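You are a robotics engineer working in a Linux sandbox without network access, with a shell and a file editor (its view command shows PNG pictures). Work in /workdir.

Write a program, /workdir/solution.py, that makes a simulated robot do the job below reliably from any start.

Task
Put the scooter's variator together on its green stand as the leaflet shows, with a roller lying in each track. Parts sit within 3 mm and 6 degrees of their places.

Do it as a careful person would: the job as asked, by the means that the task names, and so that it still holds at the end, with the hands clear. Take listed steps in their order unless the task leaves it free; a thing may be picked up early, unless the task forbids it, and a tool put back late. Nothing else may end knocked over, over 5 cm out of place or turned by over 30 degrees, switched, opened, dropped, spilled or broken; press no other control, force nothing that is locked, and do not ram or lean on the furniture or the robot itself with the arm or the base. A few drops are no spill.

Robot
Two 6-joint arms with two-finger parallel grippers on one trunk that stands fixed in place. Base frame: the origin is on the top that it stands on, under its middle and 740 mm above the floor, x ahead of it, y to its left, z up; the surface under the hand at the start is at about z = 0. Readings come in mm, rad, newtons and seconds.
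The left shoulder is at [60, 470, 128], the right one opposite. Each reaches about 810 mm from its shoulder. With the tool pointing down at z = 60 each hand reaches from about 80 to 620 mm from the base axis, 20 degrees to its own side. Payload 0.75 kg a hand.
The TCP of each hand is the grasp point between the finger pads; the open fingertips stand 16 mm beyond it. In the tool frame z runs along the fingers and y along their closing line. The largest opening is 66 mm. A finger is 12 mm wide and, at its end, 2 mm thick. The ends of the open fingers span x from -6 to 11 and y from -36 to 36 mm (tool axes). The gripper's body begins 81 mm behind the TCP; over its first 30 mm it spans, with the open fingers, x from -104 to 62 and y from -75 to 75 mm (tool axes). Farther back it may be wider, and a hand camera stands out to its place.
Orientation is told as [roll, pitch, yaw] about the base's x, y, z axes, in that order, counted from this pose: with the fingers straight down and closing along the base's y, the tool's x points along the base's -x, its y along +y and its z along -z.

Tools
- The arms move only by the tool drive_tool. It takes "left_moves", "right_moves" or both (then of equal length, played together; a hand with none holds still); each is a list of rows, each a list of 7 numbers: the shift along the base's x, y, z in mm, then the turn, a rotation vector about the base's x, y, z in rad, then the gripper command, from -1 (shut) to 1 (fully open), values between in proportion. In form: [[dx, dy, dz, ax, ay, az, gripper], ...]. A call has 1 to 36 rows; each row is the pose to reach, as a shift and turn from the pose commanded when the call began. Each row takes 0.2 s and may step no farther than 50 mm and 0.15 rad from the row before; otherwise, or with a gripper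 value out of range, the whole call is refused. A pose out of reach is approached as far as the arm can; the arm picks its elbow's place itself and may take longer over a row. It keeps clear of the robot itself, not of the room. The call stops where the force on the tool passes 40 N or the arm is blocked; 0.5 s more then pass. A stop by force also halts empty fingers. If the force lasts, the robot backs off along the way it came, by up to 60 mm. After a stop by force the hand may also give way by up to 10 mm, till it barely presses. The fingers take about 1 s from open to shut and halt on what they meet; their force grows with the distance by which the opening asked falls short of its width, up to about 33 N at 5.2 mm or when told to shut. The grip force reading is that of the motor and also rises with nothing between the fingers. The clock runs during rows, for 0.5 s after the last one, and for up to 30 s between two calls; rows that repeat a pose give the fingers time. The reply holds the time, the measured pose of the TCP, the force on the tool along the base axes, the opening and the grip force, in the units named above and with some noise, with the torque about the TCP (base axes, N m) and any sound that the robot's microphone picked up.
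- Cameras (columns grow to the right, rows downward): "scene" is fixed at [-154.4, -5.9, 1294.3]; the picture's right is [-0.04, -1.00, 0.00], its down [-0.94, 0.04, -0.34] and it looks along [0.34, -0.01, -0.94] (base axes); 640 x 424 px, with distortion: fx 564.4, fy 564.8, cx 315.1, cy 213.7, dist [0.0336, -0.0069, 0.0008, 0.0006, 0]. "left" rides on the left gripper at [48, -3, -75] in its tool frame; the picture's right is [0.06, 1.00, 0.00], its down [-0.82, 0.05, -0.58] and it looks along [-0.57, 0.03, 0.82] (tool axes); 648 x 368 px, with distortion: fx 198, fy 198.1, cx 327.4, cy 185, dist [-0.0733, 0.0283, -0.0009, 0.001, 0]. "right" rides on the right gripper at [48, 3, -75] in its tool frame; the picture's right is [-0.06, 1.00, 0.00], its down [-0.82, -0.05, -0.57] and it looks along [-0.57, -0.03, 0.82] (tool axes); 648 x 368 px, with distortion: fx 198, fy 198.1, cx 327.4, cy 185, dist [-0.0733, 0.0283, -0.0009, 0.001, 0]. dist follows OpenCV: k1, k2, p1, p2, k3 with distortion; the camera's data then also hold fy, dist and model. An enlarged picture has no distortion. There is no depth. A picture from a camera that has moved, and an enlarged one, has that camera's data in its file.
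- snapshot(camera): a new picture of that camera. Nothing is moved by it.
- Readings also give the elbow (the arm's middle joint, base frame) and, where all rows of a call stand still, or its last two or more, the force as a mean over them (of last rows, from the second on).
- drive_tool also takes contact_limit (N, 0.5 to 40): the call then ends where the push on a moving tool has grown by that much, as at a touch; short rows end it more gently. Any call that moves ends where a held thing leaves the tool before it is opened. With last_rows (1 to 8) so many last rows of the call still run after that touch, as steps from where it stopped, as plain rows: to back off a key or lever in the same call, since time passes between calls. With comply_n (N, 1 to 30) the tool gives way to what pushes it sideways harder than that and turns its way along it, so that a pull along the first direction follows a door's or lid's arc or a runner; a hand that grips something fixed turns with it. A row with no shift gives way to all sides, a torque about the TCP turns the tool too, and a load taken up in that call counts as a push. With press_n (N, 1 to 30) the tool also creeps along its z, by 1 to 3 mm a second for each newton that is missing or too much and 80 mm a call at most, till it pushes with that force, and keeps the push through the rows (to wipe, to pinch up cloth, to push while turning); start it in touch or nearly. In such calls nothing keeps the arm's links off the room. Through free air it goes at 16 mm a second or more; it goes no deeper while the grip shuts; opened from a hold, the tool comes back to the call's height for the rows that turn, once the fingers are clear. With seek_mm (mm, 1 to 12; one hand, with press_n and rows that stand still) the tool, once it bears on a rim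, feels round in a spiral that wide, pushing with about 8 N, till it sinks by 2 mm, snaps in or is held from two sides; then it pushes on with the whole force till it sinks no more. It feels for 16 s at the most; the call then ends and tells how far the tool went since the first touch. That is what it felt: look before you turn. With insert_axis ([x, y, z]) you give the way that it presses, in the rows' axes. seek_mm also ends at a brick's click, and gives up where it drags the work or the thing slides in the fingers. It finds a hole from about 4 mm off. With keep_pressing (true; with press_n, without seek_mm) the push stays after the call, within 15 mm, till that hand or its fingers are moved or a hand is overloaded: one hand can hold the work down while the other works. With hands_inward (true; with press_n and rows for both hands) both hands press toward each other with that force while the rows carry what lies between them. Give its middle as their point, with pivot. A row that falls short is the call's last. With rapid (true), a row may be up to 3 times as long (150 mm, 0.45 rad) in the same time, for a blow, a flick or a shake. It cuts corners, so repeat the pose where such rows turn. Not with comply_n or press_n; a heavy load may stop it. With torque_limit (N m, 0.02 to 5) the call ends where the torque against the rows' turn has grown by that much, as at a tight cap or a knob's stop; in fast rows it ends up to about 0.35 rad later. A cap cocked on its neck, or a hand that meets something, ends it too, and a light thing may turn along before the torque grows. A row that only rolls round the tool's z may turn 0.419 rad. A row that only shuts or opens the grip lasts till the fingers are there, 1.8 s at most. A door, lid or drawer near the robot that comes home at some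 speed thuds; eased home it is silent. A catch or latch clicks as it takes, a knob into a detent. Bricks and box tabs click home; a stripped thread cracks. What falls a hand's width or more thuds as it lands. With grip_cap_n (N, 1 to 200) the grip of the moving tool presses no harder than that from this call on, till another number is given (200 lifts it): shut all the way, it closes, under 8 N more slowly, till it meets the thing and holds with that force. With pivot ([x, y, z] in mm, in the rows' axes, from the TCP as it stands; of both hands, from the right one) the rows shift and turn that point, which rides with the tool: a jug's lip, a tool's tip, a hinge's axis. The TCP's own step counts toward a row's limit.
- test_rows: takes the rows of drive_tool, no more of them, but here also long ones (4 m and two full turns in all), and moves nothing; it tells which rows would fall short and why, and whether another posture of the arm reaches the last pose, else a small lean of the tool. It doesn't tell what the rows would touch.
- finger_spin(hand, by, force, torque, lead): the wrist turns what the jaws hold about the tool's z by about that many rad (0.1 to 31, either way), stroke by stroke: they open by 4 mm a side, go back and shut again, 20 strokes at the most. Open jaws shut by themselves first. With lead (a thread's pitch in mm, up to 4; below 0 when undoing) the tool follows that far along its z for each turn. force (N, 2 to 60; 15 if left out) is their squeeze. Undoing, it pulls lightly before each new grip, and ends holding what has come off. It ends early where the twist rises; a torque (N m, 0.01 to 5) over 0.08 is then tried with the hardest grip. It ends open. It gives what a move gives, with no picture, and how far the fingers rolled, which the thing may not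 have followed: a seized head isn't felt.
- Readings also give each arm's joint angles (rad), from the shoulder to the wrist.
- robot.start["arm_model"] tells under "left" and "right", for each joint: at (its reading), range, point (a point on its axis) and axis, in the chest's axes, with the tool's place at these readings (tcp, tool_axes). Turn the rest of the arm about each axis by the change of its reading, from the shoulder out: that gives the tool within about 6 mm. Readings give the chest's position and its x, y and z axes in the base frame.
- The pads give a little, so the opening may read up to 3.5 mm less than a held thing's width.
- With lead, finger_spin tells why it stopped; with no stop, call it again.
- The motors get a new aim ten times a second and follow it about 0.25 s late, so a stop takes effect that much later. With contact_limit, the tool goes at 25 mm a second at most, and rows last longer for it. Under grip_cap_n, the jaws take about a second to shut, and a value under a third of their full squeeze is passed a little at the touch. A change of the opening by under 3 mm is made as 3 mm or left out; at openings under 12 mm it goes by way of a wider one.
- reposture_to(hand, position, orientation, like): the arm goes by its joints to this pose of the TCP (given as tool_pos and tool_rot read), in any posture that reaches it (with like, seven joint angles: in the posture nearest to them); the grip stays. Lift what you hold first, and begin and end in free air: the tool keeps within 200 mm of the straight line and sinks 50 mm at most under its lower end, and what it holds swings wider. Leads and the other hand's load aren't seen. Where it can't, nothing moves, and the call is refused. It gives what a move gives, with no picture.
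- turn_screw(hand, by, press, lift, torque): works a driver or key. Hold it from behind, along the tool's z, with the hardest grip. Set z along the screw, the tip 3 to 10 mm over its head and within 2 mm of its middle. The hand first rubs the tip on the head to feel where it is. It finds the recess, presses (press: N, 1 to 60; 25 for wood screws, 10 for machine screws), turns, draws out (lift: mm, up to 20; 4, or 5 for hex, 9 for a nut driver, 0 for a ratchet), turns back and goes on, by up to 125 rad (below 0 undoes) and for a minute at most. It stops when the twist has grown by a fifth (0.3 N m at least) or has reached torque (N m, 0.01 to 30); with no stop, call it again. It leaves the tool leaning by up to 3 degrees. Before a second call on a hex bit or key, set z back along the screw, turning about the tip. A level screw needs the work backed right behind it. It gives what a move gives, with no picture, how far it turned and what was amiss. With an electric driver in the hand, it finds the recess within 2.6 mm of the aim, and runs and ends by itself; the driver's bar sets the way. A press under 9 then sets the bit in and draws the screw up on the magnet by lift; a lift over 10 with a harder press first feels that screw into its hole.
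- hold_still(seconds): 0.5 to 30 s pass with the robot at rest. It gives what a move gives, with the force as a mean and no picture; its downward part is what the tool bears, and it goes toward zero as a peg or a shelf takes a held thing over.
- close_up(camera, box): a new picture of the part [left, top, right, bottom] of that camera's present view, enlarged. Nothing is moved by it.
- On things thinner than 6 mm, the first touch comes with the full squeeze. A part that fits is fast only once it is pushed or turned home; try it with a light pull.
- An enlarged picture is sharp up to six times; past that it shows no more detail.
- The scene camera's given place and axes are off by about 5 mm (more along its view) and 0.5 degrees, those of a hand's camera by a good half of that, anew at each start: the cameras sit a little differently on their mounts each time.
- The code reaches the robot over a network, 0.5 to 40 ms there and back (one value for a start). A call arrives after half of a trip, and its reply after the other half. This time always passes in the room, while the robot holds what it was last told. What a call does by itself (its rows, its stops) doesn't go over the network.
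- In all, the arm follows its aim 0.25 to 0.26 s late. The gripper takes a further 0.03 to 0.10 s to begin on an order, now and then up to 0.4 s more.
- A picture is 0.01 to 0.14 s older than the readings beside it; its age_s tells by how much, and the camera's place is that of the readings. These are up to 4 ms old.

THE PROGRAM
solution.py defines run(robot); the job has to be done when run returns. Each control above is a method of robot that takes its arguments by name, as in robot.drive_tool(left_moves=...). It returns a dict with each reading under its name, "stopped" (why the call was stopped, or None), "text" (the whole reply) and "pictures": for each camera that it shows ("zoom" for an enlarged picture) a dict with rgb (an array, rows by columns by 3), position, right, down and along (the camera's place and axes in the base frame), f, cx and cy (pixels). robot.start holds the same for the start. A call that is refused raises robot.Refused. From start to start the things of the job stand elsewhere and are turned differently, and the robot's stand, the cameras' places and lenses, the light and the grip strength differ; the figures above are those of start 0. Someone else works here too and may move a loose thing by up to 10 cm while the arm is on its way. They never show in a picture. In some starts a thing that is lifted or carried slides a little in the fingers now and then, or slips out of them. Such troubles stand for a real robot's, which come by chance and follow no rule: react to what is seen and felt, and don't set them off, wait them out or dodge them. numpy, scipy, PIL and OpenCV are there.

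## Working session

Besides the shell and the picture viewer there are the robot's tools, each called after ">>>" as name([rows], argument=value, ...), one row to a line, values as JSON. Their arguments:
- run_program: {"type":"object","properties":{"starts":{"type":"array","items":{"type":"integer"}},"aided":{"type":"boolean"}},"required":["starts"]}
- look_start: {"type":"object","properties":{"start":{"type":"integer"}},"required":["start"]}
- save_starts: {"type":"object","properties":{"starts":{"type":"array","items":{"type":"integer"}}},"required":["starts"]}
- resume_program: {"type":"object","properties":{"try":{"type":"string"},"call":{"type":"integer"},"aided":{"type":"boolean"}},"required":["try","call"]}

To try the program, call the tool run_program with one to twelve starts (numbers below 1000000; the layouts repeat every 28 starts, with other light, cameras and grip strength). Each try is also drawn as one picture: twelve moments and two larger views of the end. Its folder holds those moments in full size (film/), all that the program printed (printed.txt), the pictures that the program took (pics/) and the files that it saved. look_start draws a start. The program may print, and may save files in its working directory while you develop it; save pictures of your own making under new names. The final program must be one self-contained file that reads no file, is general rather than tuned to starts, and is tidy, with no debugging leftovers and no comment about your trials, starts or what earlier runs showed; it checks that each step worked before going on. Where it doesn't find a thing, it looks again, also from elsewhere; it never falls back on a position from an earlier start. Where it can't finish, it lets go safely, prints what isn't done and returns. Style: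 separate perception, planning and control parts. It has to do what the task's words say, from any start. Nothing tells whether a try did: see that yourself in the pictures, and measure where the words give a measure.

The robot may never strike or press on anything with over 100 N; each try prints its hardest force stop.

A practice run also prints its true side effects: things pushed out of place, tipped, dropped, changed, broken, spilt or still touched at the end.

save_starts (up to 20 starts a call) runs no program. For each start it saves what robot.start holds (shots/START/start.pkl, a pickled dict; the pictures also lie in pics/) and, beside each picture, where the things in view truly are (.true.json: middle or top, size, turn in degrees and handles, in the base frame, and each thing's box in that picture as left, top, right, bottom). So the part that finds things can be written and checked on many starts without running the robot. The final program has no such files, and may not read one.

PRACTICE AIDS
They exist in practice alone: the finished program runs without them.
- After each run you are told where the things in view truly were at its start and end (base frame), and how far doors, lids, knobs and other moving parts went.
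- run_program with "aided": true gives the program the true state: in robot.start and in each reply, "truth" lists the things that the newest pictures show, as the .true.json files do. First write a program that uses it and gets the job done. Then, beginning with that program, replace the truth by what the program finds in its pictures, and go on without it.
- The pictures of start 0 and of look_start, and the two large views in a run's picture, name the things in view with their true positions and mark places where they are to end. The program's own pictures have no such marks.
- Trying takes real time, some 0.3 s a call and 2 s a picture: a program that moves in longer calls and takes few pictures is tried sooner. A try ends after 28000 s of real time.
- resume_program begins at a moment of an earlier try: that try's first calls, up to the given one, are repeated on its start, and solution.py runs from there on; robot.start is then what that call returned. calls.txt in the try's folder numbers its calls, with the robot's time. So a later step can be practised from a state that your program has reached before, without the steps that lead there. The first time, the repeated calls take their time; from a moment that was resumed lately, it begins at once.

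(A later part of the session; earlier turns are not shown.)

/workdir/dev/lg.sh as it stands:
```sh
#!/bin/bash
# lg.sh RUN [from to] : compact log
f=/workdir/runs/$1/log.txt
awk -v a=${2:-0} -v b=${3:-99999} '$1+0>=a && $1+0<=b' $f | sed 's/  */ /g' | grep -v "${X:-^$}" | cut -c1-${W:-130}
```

```bash
cd /workdir && cat src/d_finders.py
```

```text
# ----------------------------------------------------------------------------------------------
# Perception: finding the fingers, the pulley and the parts. Poses are in the frame of `view.pose`.
# ----------------------------------------------------------------------------------------------

def match(view, mesh, place, spread, search=0., others=(), centre=(0, 0, 0), **options):
    """Fits a shape that is expected at `place`, first looking for it up to `search` mm around."""
    covers = view.covers_with(others)
    start = expected = inv(view.pose) @ place
    if search:
        radius = search * view.f[0] / max(apply(expected, centre)[2], 20)
        start, _ = search_shift(view, mesh, expected, radius, covers, centre=centre)
        start = pose(expected[:3, :3], apply(start, centre) - expected[:3, :3] @ centre)
    fit = fit_shape(view, mesh, start, spread, covers, expected=expected, **options)
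    return fit._replace(pose=view.pose @ fit.pose)


def find_fingers(view, expected, width):
    """The hand's pose in the camera's frame, from the outline of the open fingers."""
    mesh = finger_mesh(width)
    fits = []
    for depth in np.arange(-9, 10, 3):
        start = shift(z=depth) @ expected
        samples = edge_samples(view, mesh, start, count=100, outline_only=True)
        start, _ = search_shift(view, mesh, start, 0.1 * view.f[0], samples=samples)
        fits.append(fit_shape(view, mesh, pose(expected[:3, :3], start[:3, 3]), spread_of(0.3, 5), expected=expected,
                              reaches=(16, 12, 8, 6, 4, 4, 3, 3, 3), outline_only=True))
    return max(fits, key=lambda fit: fit.score)


def find_stand(view, base):
    """The middle of the greenest patch of the stand's size on the work top."""
    cell = 4.
    xs, ys = np.meshgrid(np.arange(120, 480, cell), np.arange(-400, 400, cell), indexing='ij')
    grid = apply(base, np.stack([xs, ys, np.full_like(xs, 19)], -1))
    pixels = view.pixels_of(grid)
    red, green, blue = np.moveaxis(np.log(view.sample(pixels)), -1, 0)
    greenness = np.clip(green - (red + blue) / 2, 0, 0.25) * view.inside(pixels)
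    radius = np.hypot(*np.mgrid[-20:21, -20:21]) * cell
    ring = (((radius > 50) & (radius < 75)) - 1.5 * (radius < 35)).astype(np.float32)
    response = cv2.filter2D(greenness.astype(np.float32), -1, ring, borderType=cv2.BORDER_CONSTANT)
    return grid[np.unravel_index(response.argmax(), response.shape)] * [1, 1, 0]


def find_pulley(view, place, turns=(0,)):
    """The pulley's pose, looked for round a rough place and at each of these turns."""
    centre, to_camera = np.array([0, 0, 50.]), inv(view.pose)
    radius = 35 * view.f[0] / apply(to_camera @ place, centre)[2]
    found = sorted((search_shift(view, PULLEY, to_camera @ place @ pose(rot_z(turn)), radius, view.covers, 5, centre)
                    for turn in turns), key=lambda pair: -pair[1])
    fits = [fit_shape(view, PULLEY, start, spread_of(6, 20), view.covers, (14, 10, 8, 6, 5, 4, 3, 3, 3))
            for start, _ in found[:5]]
    best = max(fits, key=lambda fit: fit.score)
    return best._replace(pose=view.pose @ best.pose)


def is_pulley(fit):
    return fit.score > 0.45 and fit.count > 120


def find_leaflet(view):
    """The pose of the middle of the leaflet's foot, from the step in brightness along its rim; None if unclear."""
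    half, up = LEAFLET_WIDTH / 2, unit(np.array([1, 0, LEAFLET_SLOPE]))
    rim = [(Y * y, up, -X) for y in np.linspace(-half + 8, half - 8, 24)]
    rim += [(Y * half * side + up * s, -side * Y, side * Y) for side in (-1, 1) for s in np.linspace(8, 150, 10)]
    probes = np.array([[point + 4 * inward, point + 4 * outward] for point, inward, outward in rim])
    shifts = np.array(list(product(range(150, 240, 3), range(-100, 101, 3), [0])))
    whiteness, best = np.log(view.rgb[..., 2] + np.float32(8)), (3., None)
    for turn in np.radians(np.arange(-8, 8.1, 1.6)):
        pixels = view.pixels_of(probes @ rot_z(turn).T + shifts[:, None, None])
        values = view.sample(pixels, whiteness)
        scores = np.sum(np.clip(values[..., 0] - values[..., 1], -0.6, 0.6) * view.inside(pixels).all(-1), axis=1)
        if scores.max() > best[0]:
            best = scores.max(), pose(rot_z(turn), shifts[scores.argmax()])
    return best[1]


def likeness(kind, colours):
    """How much each colour stands out in the way that this kind of part does."""
    red, green, blue = np.moveaxis(np.log(colours + np.float32(8)), -1, 0)
    if kind in ('slide', 'plate'):
        return -(red + green) / 2
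    return {'roller': red - green, 'collar': green - blue, 'boss': 1.5 * blue - 0.5 * red}[kind]


def find_spots(view, kind, middle, radius, least=0.12):
    """Places round a point where a small patch has the colour of this kind of part, the clearest first."""
    cell, length, blur, height = {'plate': (4, 29, 4, 20), 'boss': (1, 51, 4, 30)}.get(kind, (1, 35, 3, 14))
    steps = np.arange(-radius, radius + 1, cell)
    grid = np.stack(np.meshgrid(middle[0] + steps, middle[1] + steps, [height], indexing='ij'), -1)[:, :, 0]
    pixels = view.pixels_of(grid)
    colours = cv2.GaussianBlur(view.rgb.astype(np.float32), (0, 0), 0.7)
    value = likeness(kind, view.sample(pixels, colours))
    value[~view.inside(pixels)] = np.median(likeness(kind, colours))
    background = np.full_like(value, -np.inf)
    for angle in np.arange(12) * np.pi / 12:
        ends = [np.round(length // 2 * (1 + s * np.array([np.cos(angle), np.sin(angle)]))).astype(int) for s in (-1, 1)]
        line = cv2.line(np.zeros((length, length), np.uint8), *(end.tolist() for end in ends), 1)
        background = np.maximum(background, cv2.morphologyEx(value, cv2.MORPH_OPEN, line))
    response = cv2.GaussianBlur(value - background, (0, 0), blur)
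    peaks = (response >= cv2.dilate(response, np.ones((21, 21), np.uint8))) & (response > least)
    spots = grid[peaks][np.argsort(-response[peaks])]
    return spots[~hidden(apply(inv(view.pose), spots), view.covers)]


def colour_fit(view, kind, place, covers):
    """How well the part's colour fills its shape and ends at its outline, up to 1; 0 if it is not that part's."""
    mesh, seen = MESHES[kind], inv(view.pose) @ place
    distance, steps = np.linalg.norm(seen[:3, 3]), np.linspace(-1, 1, 35) * (mesh.radius + 4)
    grid = np.stack(np.meshgrid(steps, steps, [distance]), -1).reshape(-1, 3) @ swing(Z, seen[:3, 3]).T
    pixels = view.project(grid)
    on = hidden(3 * grid, [(mesh, seen)])
    near, around = (cv2.dilate(on.reshape(35, 35).astype(np.uint8), np.ones((n, n), np.uint8)).ravel() for n in (3, 7))
    framed = view.inside(pixels) & ~hidden(grid, view.covers)
    if framed[on].mean() < 0.8:
        return 0.
    shown = framed & ~hidden(grid * (1 - 5 / distance), covers)
    if shown[on].mean() < (0.7 if kind == 'boss' else 0.25):
        return 0.
    on, off = on & shown, (around > near) & framed
    red, green, blue = np.log(view.sample(pixels, view.rgb) + 8.).T
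    if kind == 'boss':
        return 0.8 * (np.percentile(blue[on], 93) > np.median(blue[off]) and np.percentile((red - blue)[on], 10) < 0.3)
    if kind == 'plate':
        return 0.8 * (np.mean((np.abs(red - blue) > 0.7)[on]) < 0.03)
    orange = np.mean((red - green > 0.9 * (green - blue))[on]) > 0.25
    if kind in ('roller', 'collar') and orange != (kind == 'roller'):
        return 0.
    value, least = red - blue, 0.17
    if kind == 'slide':
        value, least = (-(red + green) / 2, 0.4) if on_pulley(place[:3, 3]) else (0.5 * red + 2.5 * blue - 4 * green, 0.2)
    inner, outer = np.median(value[on]), np.median(value[off])
    level = (inner + outer) / 2
    return float(np.mean(value[on] > level) - np.mean(value[off] > level)) if inner - outer > least else 0.


def reaches_at(scale):
    """How far to look for a part's edges, round by round, in a picture with so many pixels a millimetre."""
    return [max(round(mm * scale), 3) for mm in (2.5, 2, 1.5, 1.2, 0.9, 0.6, 0.4, 0, 0)]


def recognise(view, kind, spot, scene, known=None):
    """The part of this kind that rests near a spot (or still has about its `known` pose), or None."""
    mesh, others, to_camera, eye = MESHES[kind], scene.bodies(), inv(view.pose), view.pose[:3, 3]
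    covers = view.covers_with(others)
    scale = view.f[0] / np.linalg.norm(spot - eye)
    radius = {'roller': 9, 'slide': 9, 'collar': 14}.get(kind, 22) * scale

    def at_height(point, height):
        return eye + (point - eye) * (height - eye[2]) / (point[2] - eye[2])

    def located(place):
        found, quality = search_shift(view, mesh, to_camera @ place, radius, covers, max(round(scale), 3))
        return quality, pose(place[:3, :3], at_height((view.pose @ found)[:3, 3], place[2, 3]))

    def refined(place, tilt=1., sink=0.6):
        spread = spread_of([tilt, tilt, 15], [8, 8, sink], place[:3, :3].T)
        return match(view, mesh, place, spread, others=others, reaches=reaches_at(scale))

    def bevel_evidence(fit):
        expected_up = Z if known is None else known[:3, 2]
        return (fit.score - 0.4) * fit.count * (1 + 0.1 * fit.pose[:3, 2] @ (Z + expected_up))
    guesses = []
    for (matrix, lift, span), floor in product(RESTS[kind], scene.floors_near(spot, 25)):
        for yaw in np.radians(np.arange(0, span, {'slide': 20, 'roller': 15}.get(kind, 10))):
            quality, place = located(pose(rot_z(yaw) @ matrix, at_height(spot, floor + lift)))
            if floor in scene.floors_near(place[:3, 3], 7):
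                guesses.append((quality, place))
    guesses = sorted(guesses, key=lambda guess: -guess[0])[:20 if kind == 'slide' else 8]
    fits = [refined(place) for _, place in guesses + ([] if known is None else [located(known)])]
    rated = []
    for fit in sorted(fits, key=evidence, reverse=True)[:4]:
        if kind == 'slide':
            fit = max(fit, refined(fit.pose @ UPSIDE_DOWN), key=bevel_evidence)
        depths = (0,) if known is None else (0, -3, 3)
        starts = [shift(*depth * unit(spot - eye)) @ fit.pose for depth in depths if fit.score > 0.3]
        leaning = max((refined(start, 8, 2) for start in starts), key=lambda fit: fit.score, default=fit)
        fit = leaning if leaning.score > fit.score + 0.06 else fit
        colour = colour_fit(view, kind, fit.pose, covers) if fit.score > 0.45 else 0
        colour = max(colour, 0.7 * (kind == 'slide' and known is not None))
        rated.append((evidence(fit) * colour, colour, fit))
    _, colour, fit = max(rated, key=lambda entry: entry[0], default=(0, 0, None))
    return Part(kind, fit.pose) if is_part(colour, fit) else None


def is_part(colour, fit):
    return colour > 0.5 and fit.score + 0.5 * colour > 0.95


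def find_held(view, kind, hand, expected, others, radius):
    """The pose in the hand of a part that the fingers hold up to `radius` mm off what is expected, or None."""
    axes = expected[:3, :3].T
    starts = [turned(expected, rot(Y * turn)) for turn in ((0,) if kind == 'roller' else (0, -0.15, 0.15))]
    fits = [match(view, MESHES[kind], hand @ start, spread_of([1.5, 6, 3], [3, 0.6, 1.5], axes), search, others,
                  reaches=(14, 10, 8, 6, 5, 4, 3, 3, 3)) for start in starts for search in (0, radius)]
    best = max(fits, key=lambda fit: fit.score * np.sqrt(fit.count))
    return inv(hand) @ best.pose if best.score > 0.4 else None


def lies_in(seat, place, distance, degrees):
    """Whether a part's pose is this near to that of its seat."""
    error = inv(seat.pose) @ place
    turn = np.arccos(min(abs(error[2, 2]), 1))
    if seat.kind in SPINS:
        turn = min(np.linalg.norm(rotvec(rot_z(spin) @ error[:3, :3])) for spin in SPINS[seat.kind])
    return np.linalg.norm(error[:3, 3]) < distance and turn < np.radians(degrees)


def is_seated(view, seat, others):
    """Whether a part is seen to lie in this seat."""
    spread = spread_of(2, [2, 2, 1.5], seat.pose[:3, :3].T)
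    fit = max((match(view, MESHES[seat.kind], seat.pose, spread, search, others) for search in (0, 3)),
              key=lambda fit: fit.score)
    coloured = seat.kind == 'boss' or colour_fit(view, seat.kind, fit.pose, view.covers_with(others)) > 0.3
    return coloured and fit.score > 0.52 and lies_in(seat, fit.pose, 2.5, 5.5)


def stray_spots(view, kind, scene):
    """Where to look for a stray: all round the pulley for a grey part, else where its colour is unaccounted for."""
    if kind in ('boss', 'plate'):
        return apply(scene.pulley, [62 * Z] + [rot_z(angle) @ [28, 0, 62] for angle in TRACK_ANGLES])
    steps = np.arange(-50, 51.)
    grid = np.stack(np.meshgrid(steps, steps, [62]), -1)[:, :, 0]
    points = apply(scene.pulley, grid)
    value = likeness(kind, view.sample(view.pixels_of(points), view.rgb))
    known = hidden(2 * apply(inv(view.pose), points.reshape(-1, 3)), view.covers_with(scene.bodies()[1:]))
    value[known.reshape(value.shape) | (np.hypot(grid[..., 0], grid[..., 1]) > 48)] = np.median(value)
    return [points.reshape(-1, 3)[cv2.GaussianBlur(value, (0, 0), 4).argmax()]]


def refit(view, kind, place, others):
    """Fits a part that need not rest squarely, from about this pose."""
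    scale = view.f[0] / np.linalg.norm((place - view.pose)[:3, 3])
    spread = spread_of(6, [1.5, 1.5, 3], place[:3, :3].T)
    return max((match(view, MESHES[kind], shift(z=height) @ place, spread, search, others, reaches=reaches_at(scale))
                for height in (-3, 0, 3) for search in (0, 3)), key=evidence)


def find_stray(view, kind, spot, scene):
    """The fit of a part of this kind that lies anyhow near a spot, or has stuck over a seat there; or None."""
    mesh, others, eye = MESHES[kind], scene.bodies(), view.pose[:3, 3]
    scale = view.f[0] / np.linalg.norm(spot - eye)
    covers, step = view.covers_with(others), max(round(scale), 3)
    discount(view, covers, step)
    guesses = [search_shift(view, mesh, inv(view.pose) @ pose(axes, spot + height * Z), 15 * scale, view.covers, step)
               for axes, height in zip(Rotation.random(600, random_state=0).as_matrix(), cycle((-3, 4, 11)))]
    starts = [view.pose @ place for place, _ in sorted(guesses, key=lambda guess: -guess[1])[:20]]
    starts += [shift(z=height) @ seat.pose for seat in map(scene.seat, scene.vacant()[:1])
               if seat.kind == kind and np.linalg.norm((seat.pose[:3, 3] - spot)[:2]) < 15 for height in range(2, 25, 4)]
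    fits = [match(view, mesh, start, spread_of(15, 6), 0, others, reaches=reaches_at(scale)) for start in starts]
    fits = [refit(view, kind, fit.pose, others) for fit in sorted(fits, key=evidence, reverse=True)[:5]]
    rated = [(colour_fit(view, kind, fit.pose, covers), fit) for fit in fits]
    colour, fit = max(rated, key=lambda entry: entry[0] * evidence(entry[1]))
    return fit if is_part(colour, fit) and not scene.is_in_line(Part(kind, fit.pose), eye) else None


def find_again(view, part, scene):
    """The part as a closer view shows it, or None if it is gone."""
    if not on_pulley(part.pose[:3, 3]):
        return recognise(view, part.kind, part.pose[:3, 3], scene, part.pose)
    fit = refit(view, part.kind, part.pose, scene.bodies())
    return Part(part.kind, fit.pose) if fit.score > 0.45 else None
```

```bash
cd /workdir && cat src/0_head.py src/b_shapes.py; cat dev/x_drop.py; cat dev/dr.sh; cat dev/tail.py
```

```text
"""Puts a scooter variator together on its stand: boss, six rollers, three slide pieces, ramp plate, collar."""
from collections import namedtuple
from functools import cache
from itertools import cycle, islice, product

import cv2
import numpy as np
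from scipy.spatial import ConvexHull
from scipy.spatial.transform import Rotation
# ----------------------------------------------------------------------------------------------
# Shapes of the things. The pulley's frame lies on the table under its shaft, x away from the label.
# ----------------------------------------------------------------------------------------------

BOARD_TOP = 9.2
TRACK_ANGLES = np.radians(np.arange(0, 360, 60))
RIB_ANGLES = np.radians([30, 150, 270])
SHAFT_TOP, RIB_TOP, WEDGE_TOP, TRACK_FLOOR = 84.2, 73.3, 54.2, 45.2
LEAFLET_WIDTH, LEAFLET_SLOPE = 420., 1.75


def pulley_mesh():
    solids = [block((-69.6, 69.6), (-74.6, 74.6), (BOARD_TOP, 19.1)),
              block((-66.6, -55.55), (-35, 35), (18, 19.25)),
              lathe([(20, 28), (51.02, 38.75), (51.02, 42.25), (47, 45.3), (47, 64.65), (46.4, 65.25),
                     (44.75, 65.25), (43.75, 64.25), (43.75, 37), (20, 37)]),
              lathe([(10.77, 30), (15, 30), (15, 54.25), (14, 55.25), (11.77, 55.25), (10.77, 54.25)], 32),
              lathe([(0, 19), (7, 19), (7, SHAFT_TOP - 1.5), (5.5, SHAFT_TOP), (0, SHAFT_TOP)], 32)]
    for angle in RIB_ANGLES:
        solids.append(block((34, 46), (-2, 2), (53, RIB_TOP), 1.4, angle))
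        solids.append(block((24, 28.8), (-3.5, 3.5), (53, 58.25), 1.2, angle))
    for angle in TRACK_ANGLES:
        wedge = [[44.2, 0, 37], [44.2, 0, WEDGE_TOP]]
        for tip, z in ((14.75, 37), (14.75, WEDGE_TOP - 1.2), (17.15, WEDGE_TOP)):
            wedge += [[tip, 0, z]] + [[40.6, s * (40.6 - tip) * np.tan(np.pi / 6), z] for s in (-1, 1)]
        solids.append(convex(wedge, angle + np.pi / 6))
        floor = ((27.1, 36), (27.1, TRACK_FLOOR), (44.2, 53.25), (44.2, 36))
        solids.append(convex([[x, y, z] for y in (-7.36, 7.36) for x, z in floor], angle))
        solids.append(block((11, 27.1), (-7.36, 7.36), (36, TRACK_FLOOR), 0, angle))
    return Mesh(solids)


def slide_mesh():
    """A U that opens along +x, with bevels on top."""
    back = block((-6.05, -1.8), (-5.55, 5.55), (-7.4, 7.4), 1.2)
    legs = [block((-3.1, 6.05), ys, (-7.4, 7.4), 1.2) for ys in ((-5.55, -2.35), (2.35, 5.55))]

    def seam(p):
        return (np.abs(p[:, 0] + 2.45) < 0.7) & (np.abs(p[:, 1]) > 2) & (p[:, 2] < 6.5)
    return Mesh([back, *legs], seam)


def plate_mesh():
    """The origin lies in the underside; the notches are at the ribs' angles."""
    def sweep(start):
        return lambda r: (start + np.arcsin(6.35 / r), start + 2 * np.pi / 3 - np.arcsin(6.35 / r))

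    def seam(p):
        from_notch = np.abs(wrap(3 * (np.arctan2(p[:, 1], p[:, 0]) - RIB_ANGLES[0]))) / 3
        return (np.abs(np.hypot(p[:, 0], p[:, 1]) - 28) < 0.5) & (from_notch > 0.22)
    disc = lathe([(7.3, 0), (28.2, 0), (28.2, 2.45), (11.45, 2.45), (11.45, 10.1), (11.05, 10.5), (7.3, 10.5)])
    wings = [lathe([(27.9, 0), (42.5, 0), (42.5, 2.45), (27.9, 2.45)], 16, sweep(a)) for a in RIB_ANGLES]
    return Mesh([disc, *wings], seam)


def finger_mesh(opening):
    """Both fingers in the hand's frame: the tool's axes, with the origin midway between the tips."""
    def section(side, back):
        return [[x, side * (opening / 2 + y), -back] for x in (-5 - 0.367 * back, 5 + 0.226 * back)
                for y in (-0.14 + 0.103 * back, 1.5 + 0.366 * back)]
    return Mesh([convex(section(side, 0) + section(side, 60)) for side in (-1, 1)])


PULLEY = pulley_mesh()
MESHES = {'boss': Mesh([tube(10.5, 7.25, 38, 0.8, 0.8)]),
          'roller': Mesh([tube(9, 6.3, 14, 0.7, 0.01), tube(6.3, 3.3, 14, 0.01, 0.01)]),
          'slide': slide_mesh(),
          'plate': plate_mesh(),
          'collar': Mesh([tube(12.5, 7.25, 8, 0.4, 0.8)])}
NEEDED = {'plate': 1, 'roller': 6, 'collar': 1, 'slide': 3, 'boss': 1}
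RADII = {'plate': 43, 'roller': 11, 'collar': 13, 'slide': 9, 'boss': 20}
RAILS = Mesh([block((-120, 150), (side * 299, side * 311), (0, 29)) for side in (-1, 1)]
             + [block((x - 7, x + 7), (y - 9, y + 9), (0, BOARD_TOP + 2)) for x in (-75, -10) for y in (135, 195, 255)])

# How each part can lie: its turn, the height of its origin, and the range of yaws that look different.
ON_SIDE = rot(Y * np.pi / 2)
RESTS = {'boss': [(np.eye(3), 19, 1), (ON_SIDE, 10.5, 180)],
         'roller': [(np.eye(3), 7, 1), (ON_SIDE, 9, 180)],
         'collar': [(np.eye(3), 4, 1), (ON_SIDE, 12.5, 180)],
         'plate': [(np.eye(3), 7.8, 120), (np.eye(3), 0, 120)],
         'slide': [(np.eye(3), 7.4, 360), (ON_SIDE, 6.05, 180), (ON_SIDE.T, 6.05, 180), (rot(X * np.pi / 2), 5.55, 360)]}
UPSIDE_DOWN = pose(rot(X * np.pi))
# The turns about their own z in which the parts fit that are not round.
SPINS = {'slide': [0], 'plate': np.radians([0, 120, 240])}

Part = namedtuple('Part', 'kind pose')

# The leaflet's steps, in order. A part first meets the pulley `entry` mm above its seat.
Seat = namedtuple('Seat', 'kind pose entry')
SEATS = ([Seat('boss', shift(z=44.1), 59.1)]
         + [Seat('roller', pose(rot_z(a)) @ pose(rot(X * np.pi / 2), (24.7, 0, WEDGE_TOP)), 9) for a in TRACK_ANGLES]
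         + [Seat('slide', pose(rot_z(a)) @ shift(35.3, 0, 61.6), 19.1) for a in RIB_ANGLES]
         + [Seat('plate', shift(z=63.2), 21), Seat('collar', shift(z=77.7), 10.5)])


def within(points, xs, ys, margin=0.):
    x, y = np.moveaxis(np.asarray(points)[..., :2], -1, 0)
    return (xs[0] - margin < x) & (x < xs[1] + margin) & (ys[0] - margin < y) & (y < ys[1] + margin)


def on_board(points, margin=0.):
    return within(points, (-120, 150), (-310, 310), margin)


def on_pulley(point):
    """Whether the middle of a part at rest lies too high for the work top and the stand."""
    return point[2] > 40


class Scene:
    """What is known to be where. All poses are in the frame that the pulley had when it was first seen."""

    def __init__(self):
        self.pulley, self.leaflet, self.loose, self.seated = np.eye(4), None, [], set()

    def seat(self, index):
        return SEATS[index]._replace(pose=self.pulley @ SEATS[index].pose)

    def vacant(self):
        return [index for index in range(len(SEATS)) if index not in self.seated]

    def strays(self):
        return [part for part in self.loose if on_pulley(part.pose[:3, 3])]

    def parts(self):
        return self.loose + [Part(*self.seat(index)[:2]) for index in self.seated]

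    def bodies(self, without=None):
        return [(PULLEY, self.pulley)] + [(MESHES[part.kind], part.pose) for part in self.parts() if part is not without]

    def missing(self):
        return [kind for kind, count in NEEDED.items() if sum(part.kind == kind for part in self.parts()) < count]

    def forget(self, part):
        self.loose = [other for other in self.loose if other is not part]

    def is_in_line(self, part, eye):
        """Whether, seen from here, the part lies where a known one of its kind does."""
        ray = unit(part.pose[:3, 3] - eye)
        return any(other.kind == part.kind and np.linalg.norm(np.cross(ray, other.pose[:3, 3] - eye)) < 7
                   for other in self.parts())

    def on_stand(self, point, margin=0.):
        return within(apply(inv(self.pulley), point), (-70, 70), (-75, 75), margin)

    def on_leaflet(self, point):
        foot = shift(205) if self.leaflet is None else self.leaflet
        return within(apply(inv(foot), point), (-4, 400), (-LEAFLET_WIDTH / 2, LEAFLET_WIDTH / 2))

    def floors_near(self, point, margin):
        """The heights of the surfaces that lie within `margin` of a point."""
        radius = np.linalg.norm((point - self.pulley[:3, 3])[:2])
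        surfaces = {0.: not on_board(point, 7 - margin),
                    BOARD_TOP: on_board(point, margin) and not self.on_stand(point, -margin),
                    19.1: self.on_stand(point, margin) and radius > 50 - margin}
        return [height for height, there in surfaces.items() if there]


# ---- fault injection (dev only): the fingers let go somewhere on the way, to exercise the recovery ----
_X = {'carry': 0, 'plan': None, 'phase': None}
_send0, _pick0, _carry0, _insert0 = Arm.send, Job.pick, Job.carry, Job.insert
def _x_setup(arm):
    if _X['plan'] is None:
        rng = _X['rng'] = np.random.default_rng(int(abs(arm.robot.start['right_tool_pos'][0] * 10 + arm.robot.start['pictures']['scene']['position'][0] * 1000)) + _SALT)
        seats = [0] * _P[0] + list(rng.choice(np.arange(1, 7), _P[1], replace=False)) + list(rng.choice([7, 8, 9], _P[2], replace=False)) + [10] * _P[3] + [11] * _P[4]
        _X['plan'] = [int(k) for k in seats]
        _log('INJECT plan', _X['plan'])
def _x_carry(job, arm, hover):
    _x_setup(arm); _X['carry'] += 1
    mode, k = None, min(job.scene.vacant())
    if hover[2, 3] > 80 and k in _X['plan']: _X['plan'].remove(k); mode = 'late' if k in (0, 10, 11) or _X['rng'].random() < 0.6 else 'insert'
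    _X['phase'] = mode if mode in ('carry', 'late') else None
    _carry0(job, arm, hover)
    _X['phase'] = mode if mode == 'insert' else None
def _x_send(arm, commands):
    if arm.held and _X['phase'] and len(commands) > 2:
        rows = arm.rows_for(commands); rng = _X['rng']
        lo = max(len(rows) - 11, 1) if _X['phase'] == 'late' else 1
        k = int(rng.integers(lo, max(len(rows) - (9 if arm.held.kind in ('boss', 'plate', 'collar') else 2), lo + 1))); _X['phase'] = None
        _send0(arm, rows[:k])
        _log('INJECT drop', arm.held.kind, _f((arm.hand() @ arm.held.pose)[:3, 3], 0))
        arm.opening = arm.grasp.width + 6; _send0(arm, [arm.command, arm.command])
        arm.opening = 0; _send0(arm, [arm.command])
        arm.command = arm.q + arm.resistance(arm.q)[0]
        raise Trouble('the held thing left the tool (injected)')
    _send0(arm, commands)
Job.carry, Arm.send = _x_carry, _x_send
_SALT, _P = 1, (2, 0, 1, 2, 2)
#!/bin/bash
for d in /workdir/runs/$1_start*; do echo "== $(basename $d)"; grep "INJECT drop\|PRINT\|stray .*-> (\|Error" $d/log.txt | grep -v "injected" | sed 's/  */ /g; s/PRINT Setback://; s/INJECT//' | cut -c1-${W:-110} | head -${N:-30}; done


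# ================= DEV TAIL =================
import time as _t, pickle as _p, traceback as _tb, sys as _sys
np.set_printoptions(precision=2, suppress=True, linewidth=220)
_LOG = {'t0': _t.time(), 'n': 0, 'time': 0, 'rec': []}
def _log(*a):
    with open('log.txt', 'a') as f: f.write('%3d %5.0f ' % (_LOG['n'], _LOG['time']) + ' '.join(str(x) for x in a) + '\n')
class _Spy:
    def __init__(s, r): s._r = r; s.start = r.start; s.Refused = r.Refused
    def __getattr__(s, n):
        f = getattr(s._r, n)
        def g(**k):
            _LOG['n'] += 1
            r = f(**k)
            _LOG['time'] = r.get('time_s', _LOG['time']); _LOG['last'] = r
            if r.get('stopped'): _log('STOPPED', r['stopped'])
            if n == 'test_rows' and 'every row is in reach' not in r['text']: _log('test_rows', r['text'].split('(')[-1][:90].replace('\n', ' | '))
            snd = [l for l in r.get('text', '').split('\n') if 'sound' in l.lower() or 'heard' in l.lower()]
            if snd: _log('SOUND', snd)
            return r
        return g
def _vw(v): return dict(n=v.n, pose=v.pose, f=v.f, centre=v.centre, dist=v.dist, width=v.width, hic=v.covers[0][1])
def _wrap(owner, name, after):
    f = getattr(owner, name) if isinstance(owner, type) else owner[name]
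    def g(*a, **k):
        r = f(*a, **k); after(r, *a, **k); return r
    setattr(owner, name, g) if isinstance(owner, type) else owner.__setitem__(name, g)
def _f(v, n=1): return '(' + ','.join('%.*f' % (n, x) for x in v) + ')'
def _d(a): return np.degrees(a)
def _parts(o): return [(next((k for k, m in MESHES.items() if m is b[0]), 'pulley'), b[1]) for b in o]
def _look(v, arm, *a): v.n = _LOG['n']; v.width = arm.width; _LOG['view'] = v
_wrap(Arm, 'look', _look)
def _rec(r, v, kind, spot, scene, known=None):
    _LOG['rec'].append(dict(op='rec', view=_vw(v), kind=kind, spot=spot, known=known, out=r and r.pose, others=_parts(scene.bodies())))
    _log('rec' if known is None else 'hov', kind, _f(spot, 0), '->', None if r is None else (_f(r.pose[:3, 3]) + ' z' + _f(r.pose[:3, 2]) + ' yaw %.0f' % _d(heading(r.pose[:, 0]))), 'fit %.2f %d col %.2f' % _LOG['fit'])
_wrap(globals(), 'recognise', _rec)
_wrap(globals(), 'is_part', lambda r, c, fit: _LOG.__setitem__('fit', (fit.score, fit.count, c) if fit else (0, 0, 0)))
def _held(r, v, kind, hand, exp, others, rad):
    _LOG['rec'].append(dict(op='held', view=_vw(v), kind=kind, hand=hand, exp=exp, out=None if r is None else hand @ r))
    _log('held' + '@' * bool(others), kind, None if r is None else ('d' + _f(r[:3, 3] - exp[:3, 3]) + ' turn' + _f(_d(rotvec(r @ inv(exp))))), 'w', v.width, 'best %.2f' % max(_LOG['m'][-(2 if kind == 'roller' else 6):]))
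_wrap(globals(), 'find_held', _held)
_wrap(globals(), 'match', lambda r, *a, **k: (_LOG.setdefault('m', []).append(r.score), _LOG.__setitem__('mf', r), _LOG.setdefault('mfs', []).append(r)))
def _seated(r, v, seat, others):
    f = max(_LOG['mfs'][-2:], key=lambda f: f.score); _LOG['rec'].append(dict(op='seat', view=_vw(v), kind=seat.kind, seat=seat.pose, out=f.pose, ok=r, others=_parts(others)))
    _log('seat', seat.kind, r, _f(pose_step(inv(seat.pose) @ f.pose)[3:]), _f(_d(rotvec(inv(seat.pose) @ f.pose))), 'best %.2f n %d' % (f.score, f.count))
_wrap(globals(), 'is_seated', _seated)
def _stray(r, v, kind, spot, scene, known=None):
    _LOG['rec'].append(dict(op='stray', view=_vw(v), kind=kind, spot=spot, known=known, out=r and r.pose, others=_parts(scene.bodies()), seated=set(scene.seated)))
    _log('stray' if known is None else 'hovstray', kind, _f(spot, 0), '->', None if r is None else (_f(r.pose[:3, 3]) + ' z' + _f(r.pose[:3, 2])), 'fit %.2f %d col %.2f' % _LOG['fit'])
_wrap(globals(), 'find_stray', _stray)
def _again(r, v, part, scene):
    if on_pulley(part.pose[:3, 3]): _LOG['fit'] = (_LOG['refit'].score, _LOG['refit'].count, 0); _stray(r, v, part.kind, part.pose[:3, 3], scene, part.pose)
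_wrap(globals(), 'find_again', _again); _wrap(globals(), 'refit', lambda r, *a: _LOG.__setitem__('refit', r))
def _leaf(r, v): _LOG['rec'].append(dict(op='leaf', view=_vw(v), out=r)); _log('leaflet', None if r is None else (r[:2, 3], _d(rotvec(r))[2]))
_wrap(globals(), 'find_leaflet', _leaf)
_wrap(globals(), 'find_fingers', lambda r, *a: _log('fingers %.2f' % r.score, inv(r.pose)[:3, 3]))
def _sight(r, job, arm, v, fit):
    _LOG['rec'].append(dict(op='sight', view=_vw(v), kind='pulley', out=fit.pose))
    res = job.calibration.misfit(*job.calibration.sightings[-1])[0] * Calibration.NOISE if r else None
    _log('sight', arm.side, r, '%.2f %d' % (fit.score, fit.count), 'miss', apply(fit.pose, [0, 0, 60]) - [0, 0, 60], _d(rotvec(fit.pose)), 'left', None if res is None else res[3:])
_wrap(Scout, 'take_sighting', _sight)
def _fp(r, job, arm):
    f = _LOG['mf']; _LOG['rec'].append(dict(op='sight', view=_vw(_LOG['view']), kind='pulley', out=f.pose))
    _log(' pulley', _f(job.scene.pulley[:3, 3]), '%.1f' % _d(heading(job.scene.pulley[:, 0])), '%.2f %d' % (f.score, f.count))
_wrap(Scout, 'follow_pulley', _fp)
def _plan(r, job, part, seat, *a):
    p = r[0]; _log('PLAN', part.kind, p.arm.side, 'lean %.0f open %.0f cost %.2f' % (_d(p.grasp.lean), p.grasp.opening, p.grasp.cost), 'tips', _f(p.grasp.hand[:3, 3], 0), 'spot', p.spot is not None and _f(p.spot, 0), 'way', len(r[1]))
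_wrap(Job, 'choose_plan', _plan)
_wrap(Arm, 'come_down', lambda r, arm, *g: _log(' down', _f(arm.hand()[:3, 3] - g[-1][:3, 3]), 'bias', _f(arm.bias * 1000, 0)))
def _st(name): return lambda r, arm, g, p, *a: _log(' ' + name, _f(apply(arm.hand(), p) - apply(g, p)), 'z %.1f' % arm.hand()[2, 3], 'F', _f(_LOG['last'][arm.side + '_force'], 0))
_wrap(Arm, 'align', lambda r, arm, g, p, tol, over=0: _log(' align', _f(arm.miss(g, p, arm.dipped(arm.height_over(g, p) * (over > 0)))), '%.1f' % arm.height_over(g, p), _f(_d(rotvec(arm.hand() @ inv(g))))))
_wrap(Arm, 'trim', lambda r, arm, g, p, q: _log(' trim', _f(arm.miss(g, p, np.r_[q[:3], arm.q[3:]]), 2)))
_wrap(Arm, 'lower', _st('lower')); _wrap(Arm, 'dip', _st('dip'))
def _sw(r, arm, q, swing, pace, count):
    if pace < 3: _log(' SWAY', swing, 'z %.1f' % arm.hand()[2, 3], _f((arm.hand() - arm.hand(q))[:3, 3]))
_wrap(Arm, 'sway', _sw)
_wrap(Job, 'push_home', lambda r, job, arm, seat, rel: _log(' HOME', seat.kind, r))
_wrap(Arm, 'send', lambda r, arm, c: _LOG.setdefault('sends', []).append((_LOG['n'], arm.side, np.array(c), arm.q, arm.bias.copy(), np.r_[_LOG['last'][arm.side + '_moment'], _LOG['last'][arm.side + '_force']])))
_wrap(Arm, 'grip', lambda r, arm, o: _log(' grip %.1f -> %.1f' % (o, arm.width)))
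_print = print
def print(*a): _log('PRINT', *a); _print(*a)
_run = run
def run(robot):
    try: _run(_Spy(robot))
    except Exception: _log(_tb.format_exc()); _print(_tb.format_exc()[-700:])
    _p.dump(_LOG['rec'], open('rec.pkl', 'wb')); _p.dump(_LOG.get('sends'), open('sends.pkl', 'wb')); _log('END real %.0f' % (_t.time() - _LOG['t0']))
```

```bash
cd /workdir && W=170 dev/lg.sh 026_start10 300 335
```

```text
300 409 test_rows row 13: the arm would meet the robot's body; short by 11.0 mm and 0.07 rad; another postur
301 409 test_rows row 17: the arm would meet the robot's body; short by 3.0 mm and 0.017 rad; another postur
302 409 test_rows row 16: the arm would meet the robot's body; short by 5.0 mm and 0.035 rad; no clear postu
304 417 PLAN roller left lean 0 open 29 cost 0.14 tips (-153,239,5) spot (-173,61,0) way 1
305 421 down (-0.4,-0.0,1.3) bias (0,0,-0,-1,-4,-0)
306 421 hov roller (-153,239,8) -> (-155.1,236.0,9.8) z(-0.3,1.0,-0.0) yaw -100 fit 0.71 744 col 0.90
308 426 test_rows 1 is at the shoulder); short by 20.0 mm and 5.463 rad; no clear posture reaches the last p
309 426 test_rows 1 is at the shoulder); short by 20.0 mm and 5.463 rad; no clear posture reaches the last p
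310 426 PLAN roller left lean 0 open 29 cost 0.14 tips (-155,236,6) spot (-173,61,0) way 1
311 433 down (-0.2,-1.7,-0.4) bias (0,-1,1,-1,-2,-0)
312 433 hov roller (-155,236,10) -> (-155.1,235.9,9.5) z(-0.3,1.0,-0.0) yaw -133 fit 0.71 744 col 0.90
314 438 test_rows 1 is at the shoulder); short by 20.0 mm and 5.463 rad; no clear posture reaches the last p
315 438 test_rows 1 is at the shoulder); short by 20.0 mm and 5.463 rad; no clear posture reaches the last p
315 438 PLAN roller left lean 0 open 29 cost 0.14 tips (-155,236,6) spot (-173,61,0) way 1
316 445 down (-1.3,-1.5,-0.3) bias (0,-2,1,-1,0,-0)
317 445 hov roller (-155,236,10) -> (-155.1,235.8,9.5) z(-0.3,1.0,-0.0) yaw -132 fit 0.71 745 col 0.89
319 450 test_rows 1 is at the shoulder); short by 20.0 mm and 5.445 rad; no clear posture reaches the last p
320 450 test_rows 1 is at the shoulder); short by 20.0 mm and 5.445 rad; no clear posture reaches the last p
320 450 PLAN roller left lean 0 open 29 cost 0.14 tips (-155,236,6) spot (-173,61,0) way 1
321 457 down (-0.3,1.0,-0.4) bias (0,-1,-1,-1,1,-0)
322 457 hov roller (-155,236,9) -> (-155.1,235.8,9.6) z(-0.3,1.0,-0.0) yaw -136 fit 0.72 746 col 0.90
324 461 test_rows 1 is at the shoulder); short by 20.0 mm and 5.463 rad; no clear posture reaches the last p
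325 461 test_rows 1 is at the shoulder); short by 20.0 mm and 5.463 rad; no clear posture reaches the last p
325 461 PLAN roller left lean 0 open 29 cost 0.14 tips (-155,236,6) spot (-173,61,0) way 1
326 469 down (0.8,-0.4,0.2) bias (0,-1,-0,-1,2,-0)
327 469 hov roller (-155,236,10) -> (-155.1,235.9,9.6) z(-0.3,1.0,-0.0) yaw -136 fit 0.70 745 col 0.90
329 473 test_rows 1 is at the shoulder); short by 20.0 mm and 5.463 rad; no clear posture reaches the last p
330 473 test_rows 1 is at the shoulder); short by 20.0 mm and 5.463 rad; no clear posture reaches the last p
330 473 PLAN roller left lean 0 open 29 cost 0.14 tips (-155,236,6) spot (-173,61,0) way 1
331 481 down (0.6,-1.5,1.6) bias (0,-0,2,-1,1,-0)
332 481 hov roller (-155,236,10) -> (-155.2,235.8,9.5) z(-0.3,1.0,-0.0) yaw 4 fit 0.73 742 col 0.90
332 481 PRINT Setback: a roller looks different each time
335 483 PLAN roller left lean 0 open 25 cost 0.03 tips (-85,274,15) spot (-173,61,0) way 1
```

```bash
cd /workdir && W=170 dev/lg.sh 026_start10 130 156; sed -n 140,152p runs/026_start10/calls.txt | cut -c1-200; grep -n "^30[789]" runs/026_start10/calls.txt | cut -c1-260
```

```text
131 121 stray boss (-0,1,62) -> None fit 0.52 302 col 0.80
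132 121 stray boss (28,1,62) -> None fit 0.43 530 col 0.80
133 121 stray boss (14,25,62) -> None fit 0.37 210 col 0.80
134 121 stray boss (-14,25,62) -> None fit 0.49 225 col 0.80
135 121 stray boss (-28,1,62) -> None fit 0.49 430 col 0.80
136 121 stray boss (-14,-23,62) -> None fit 0.51 263 col 0.80
137 121 stray boss (14,-23,62) -> None fit 0.45 258 col 0.80
141 145 rec boss (1,2,20) -> None fit 0.00 0 col 0.00
142 145 rec boss (-119,270,20) -> None fit 0.33 280 col 0.00
143 145 rec boss (-3,-6,14) -> None fit 0.00 0 col 0.00
144 145 rec boss (-5,-2,14) -> None fit 0.00 0 col 0.00
145 145 rec boss (-2,7,14) -> None fit 0.00 0 col 0.00
146 145 rec boss (-55,99,14) -> (-52.7,116.8,18.6) z(-0.0,1.0,-0.0) yaw -3 fit 0.71 400 col 0.80
147 152 PRINT Setback: a pose is out of the left arm's reach
148 153 PRINT Setback: a pose is out of the left arm's reach
150 156 PLAN boss left lean 45 open 32 cost 1.97 tips (-53,125,18) spot (-197,61,0) way 1
151 164 down (0.6,1.2,0.2) bias (0,1,-1,3,1,-3)
152 164 hov boss (-53,117,19) -> (-53.1,115.1,20.1) z(-0.0,1.0,-0.0) yaw -5 fit 0.82 778 col 0.80
153 164 PLAN boss left lean 50 open 32 cost 1.91 tips (-53,121,18) spot (-197,61,0) way 1
154 170 down (-0.3,0.5,-0.0) bias (0,2,-3,-2,1,0)
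154 170 align (0.3,-0.5,-0.1) -0.0 (-0.1,0.1,0.2)
155 172 lower (-0.7,-0.9,-0.2) z 17.7 F (1,-1,-2)
156 174 grip 0.0 -> 19.7
140 145.0 s close_up
141 145.0 s close_up
142 145.1 s close_up
143 145.4 s close_up
144 145.5 s close_up
145 145.6 s close_up
146 145.6 s close_up
147 151.9 s drive_tool
148 152.6 s reposture_to
149 155.8 s reposture_to
150 158.1 s test_rows
151 164.5 s drive_tool
152 164.5 s close_up
307:307 425.6 s drive_tool
308:308 425.7 s test_rows
309:309 425.9 s test_rows
```

```bash
cd /workdir && W=130 N=16 dev/dr.sh 026
```

```text
== 026_start10
 56 51  drop boss (-53,84,91)
147 152  a pose is out of the left arm's reach
148 153  a pose is out of the left arm's reach
173 205  drop boss (-130,44,80)
332 481  a roller looks different each time
357 539  a roller looks different each time
427 644  a roller looks different each time
571 923  drop slide (-35,22,115)
693 1130  drop plate (-10,-108,92)
711 1153  drop plate (-9,-73,102)
837 1324  no loose plate is in sight
960 1490  no loose plate is in sight
1082 1658  no loose plate is in sight
1204 1827  no loose plate is in sight
1327 1999  no loose plate is in sight
1451 2168  no loose plate is in sight
== 026_start18
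 53 51  drop boss (-81,66,101)
 71 74  drop boss (-53,44,105)
 85 89  a boss is not where it was
106 123  a boss is not where it was
419 652  drop slide (-1,-41,111)
434 670  a slide is not where it was
517 803  drop plate (-10,-108,89)
535 826  drop plate (-10,-109,100)
577 884  drop collar (66,-75,81)
608 942  drop collar (-4,-64,93)
617 951  there is no way to take a collar
622 954  there is no way to take a collar
627 957  there is no way to take a collar
706 1059  no loose collar is in sight
712 1064  there is no way to take a collar
717 1067  there is no way to take a collar
== 026_start2
 61 54  drop boss (-23,-118,99)
 80 75  drop boss (-22,-98,101)
297 400  drop slide (-35,24,110)
404 584  drop plate (-6,-75,96)
529 761  no loose plate is in sight
650 929  no loose plate is in sight
772 1097  no loose plate is in sight
893 1266  no loose plate is in sight
1015 1434  no loose plate is in sight
1137 1603  no loose plate is in sight
1258 1775  no loose plate is in sight
1379 1948  no loose plate is in sight
1381 1951 PRINT Not done; still to be fitted: plate, collar
== 026_start3
 61 55  drop boss (-57,22,105)
 79 79  drop boss (-13,3,127)
127 97 stray boss (1,0,63) -> (-1.0,-2.4,81.1) z(0.1,0.1,1.0) fit 0.60 795 col 0.80
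131 97 stray boss (-27,0,63) -> (-21.7,-16.9,66.0) z(-0.6,0.8,0.0) fit 0.87 341 col 0.80
132 97 stray boss (-13,-24,63) -> (-21.7,-16.8,66.0) z(0.6,-0.8,-0.0) fit 0.86 333 col 0.80
136 120 hovstray boss (-22,-17,66) -> (-21.8,-17.3,65.4) z(-0.6,0.8,-0.0) fit 0.80 621 col 0.00
250 308  a roller is not where it was
404 575  drop slide (1,-36,91)
433 596 stray slide (1,-28,63) -> (0.4,-31.2,63.9) z(0.0,0.6,-0.8) fit 0.76 359 col 0.77
436 602 hovstray slide (0,-31,64) -> (0.3,-30.6,64.0) z(0.0,0.6,-0.8) fit 0.81 328 col 0.00
493 686  drop plate (-6,-70,95)
616 863  no loose plate is in sight
735 1030  no loose plate is in sight
854 1198  no loose plate is in sight
972 1365  no loose plate is in sight
1092 1533  no loose plate is in sight
== 026_start4
 60 57  drop boss (-55,-20,101)
143 120 stray boss (-28,-0,62) -> (-34.3,-7.4,52.5) z(-0.9,0.5,-0.2) fit 0.60 285 col 0.80
145 120 stray boss (14,-25,62) -> (9.4,-19.8,52.8) z(-0.5,0.9,-0.2) fit 0.56 213 col 0.80
148 150 hovstray boss (-34,-7,53) -> (-35.2,-8.3,57.5) z(-0.8,0.5,-0.2) fit 0.51 573 col 0.00
151 160  a boss is not where it was
230 225 stray boss (-28,-0,62) -> (-29.2,-2.4,58.8) z(1.0,-0.0,-0.2) fit 0.59 401 col 0.80
235 246  a boss is not where it was
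469 414  a boss is not where it was
493 434  a boss is not where it was
697 607  a boss is not where it was
758 673 stray boss (-28,-0,62) -> (-35.8,-7.5,56.5) z(-0.9,0.5,-0.2) fit 0.55 244 col 0.80
765 695  a boss is not where it was
999 865  a boss is not where it was
1038 886 stray boss (15,-24,63) -> (0.2,-26.2,77.4) z(0.9,0.5,0.1) fit 0.58 402 col 0.80
1041 908  a boss is not where it was
1044 913 PRINT Not done; still to be fitted: boss, roller, roller, roller, roller, roller, roller, slide, slide, slide, plate, col
```

```bash
cd /workdir && cat dev/lib.py | head -60; cat dev/t_plan.py; cat src/a_geometry.py | sed -n 1,80p
```

```text
import glob as _g
for _f in sorted(_g.glob('/workdir/src/*.py')):
    exec(compile(open(_f).read(),_f,'exec'),globals())
import pickle,json,glob,time
np.set_printoptions(precision=2,suppress=True,linewidth=200)
def overlay(view,bodies,covers=(),scale=1,gamma=0.7,cols=((0,0,255),(255,255,0),(255,0,255),(0,255,0),(0,255,255)),text=None):
    im=((view.rgb[...,::-1]/255.)**gamma*255).astype(np.uint8)
    im=cv2.resize(im,None,fx=scale,fy=scale,interpolation=cv2.INTER_CUBIC)
    for k,(m,T) in enumerate(bodies):
        P,_=edge_samples(view,m,T,[b for j,b in enumerate(bodies) if j!=k]+list(covers),count=300)
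        if not len(P): continue
        for u in (view.project(apply(T,P))+.5)*scale-.5:
            cv2.circle(im,tuple(int(x) for x in np.round(u*8)),6 if scale>1 else 3,cols[k%len(cols)],-1,cv2.LINE_AA,3)
    if text: cv2.putText(im,text,(3,im.shape[0]-6),0,.5,(0,255,255),1)
    return im
from mont import mont
def truth(k):
    out=[]
    for f in sorted(glob.glob(f'/workdir/shots/{k%28}/pics/*.true.json')):
        for x in json.load(open(f))['things']:
            if not any(y['name']==x['name'] and y['centre']==x['centre'] for y in out): out.append(x)
    return out
from lib import *
import sys
KN={'pulley boss':'boss','roller weight':'roller','slide piece':'slide','thrust collar':'collar','ramp plate':'plate'}
def parts_of(k):
    tr=truth(k); C=np.array([x for x in tr if x['name']=='variator pulley'][0]['centre'])*[1,1,0]; out=[]
    for x in tr:
        if x['name'] not in KN: continue
        kind=KN[x['name']]; c=np.array(x['centre'],float)-C; yaw=np.radians(x['yaw']); h=x['foot_top_z']
        if kind=='roller': R=np.eye(3) if h[1]-h[0]<15 else rot_z(yaw+np.pi/2)@ON_SIDE
        elif kind=='plate': R=np.eye(3); c[2]=17
        elif x['tilt']>45: R=rot_z(np.random.rand()*6.28 if kind=='slide' else 0)@ON_SIDE
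        else: R=rot_z(yaw)
        out.append(Part(kind,pose(R,c)))
    return C,out
def leaf(k,C):
    lf=[x for x in truth(k) if x['name']=='leaflet']
    return pose(rot_z(np.radians(lf[0]['yaw']+90)),np.array(lf[0]['centre'])*[1,1,0]-C)@shift(-96.5) if lf else shift(185,-20)
class Fake:
    def __init__(s,k): s.start=pickle.load(open(f'/workdir/shots/{k}/start.pkl','rb'))
def setup(k):
    C,parts=parts_of(k); job=Job(Fake(k)); cal=job.calibration; cal.rough_base=shift(*-C); cal.adopt(cal.errors); job.scene.loose=parts; job.scene.leaflet=leaf(k,C)
    for a in job.arms: a.q=a.joints_for(a.rest()); a.width=20; a.accepts=lambda *g,a=a: a.path_through(g) is not None
    def use(arm):
        for b in job.arms:
            if b is not arm: b.q=b.joints_for(b.rest())
    job.use=use
    return C,job
def chain(job,C,part,idx):
    s=''
    for n in range(6):
        try: plan,w=job.choose_plan(part,job.scene.seat(idx))
        except Trouble as e: job.scene.forget(part); return s+f' FAIL({part.kind}{(part.pose[:3,3]+C).round()} up{part.pose[:3,2].round(1)})'
        a=plan.arm; g=plan.grasp; job.scene.forget(part); held=inv(g.hand)@part.pose; a.q=a.posture(raised(plan.hover,29*(plan.spot is not None)))
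        s+=f" {part.kind[0] if plan.spot is None else a.side[0].upper()}{'%+.0f'%np.degrees(g.lean) if g.lean else ''}{'n'*int(g.opening-g.width<8)}{'*'*(len(w)>3)}"
        if plan.spot is None: job.scene.seated.add(idx); return s
        part=Part(part.kind,raised(plan.hover,-10)@held); job.scene.loose.append(part)
    job.scene.forget(part); return s+' LOOP'
if __name__=='__main__':
  for k in map(int,sys.argv[1:]):
    C,job=setup(k); s=f'{k}:'; t=time.time()
    job.scene.loose=[Part(p.kind,shift(*np.random.randn(3)*[1,1,.7])@p.pose) for p in job.scene.loose]
    for idx,seat in enumerate(SEATS):
        c=[p for p in job.scene.loose if p.kind==seat.kind]
        s+=chain(job,C,min(c,key=lambda p: np.linalg.norm((p.pose[:3,3]-job.arms[0].shoulder())[:2])),idx) if c else ' NONE'
    print(s,'| %.0fs'%(time.time()-t),flush=True)
# ----------------------------------------------------------------------------------------------
# Geometry: poses (4 x 4, mm) and triangle meshes
# ----------------------------------------------------------------------------------------------

X, Y, Z = np.eye(3)


def rot(vector):
    return cv2.Rodrigues(np.array(vector, float))[0]


def rot_z(angle):
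    return rot(Z * angle)


def rotvec(matrix):
    return Rotation.from_matrix(matrix[:3, :3]).as_rotvec()


def pose(matrix=np.eye(3), point=(0, 0, 0)):
    result = np.eye(4)
    result[:3, :3], result[:3, 3] = matrix, point
    return result


def shift(x=0., y=0., z=0.):
    return pose(point=(x, y, z))


def inv(a):
    return pose(a[:3, :3].T, -a[:3, :3].T @ a[:3, 3])


def apply(a, points):
    return np.asarray(points, float) @ a[:3, :3].T + a[:3, 3]


def step_pose(step):
    """The pose of a turn (first three numbers) and a shift (last three)."""
    return pose(rot(step[:3]), step[3:6])


def pose_step(a):
    return np.r_[rotvec(a), a[:3, 3]]


def is_near(a, b, distance, angle):
    step = pose_step(inv(a) @ b)
    return np.linalg.norm(step[3:]) < distance and np.linalg.norm(step[:3]) < angle


def turned(a, matrix):
    """The pose turned about its own origin, by a turn given in the outer axes."""
    return pose(matrix @ a[:3, :3], a[:3, 3])


def levelled(a, point):
    """The upright pose that keeps this pose's heading and the place of one of its points."""
    matrix = rot_z(heading(a[:, 0]))
    return pose(matrix, apply(a, point) - matrix @ point)


def unit(v):
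    return v / np.maximum(np.linalg.norm(v, axis=-1, keepdims=True), 1e-12)


def swing(a, b):
    """The shortest turn that takes direction a to direction b."""
    axis = np.cross(a, b)
    return rot(unit(axis) * np.arctan2(np.linalg.norm(axis), np.dot(a, b)))


def angle_between(a, b):
    return np.arctan2(np.linalg.norm(np.cross(a, b)), np.dot(a, b))


def heading(v):
    return np.arctan2(v[1], v[0])
```

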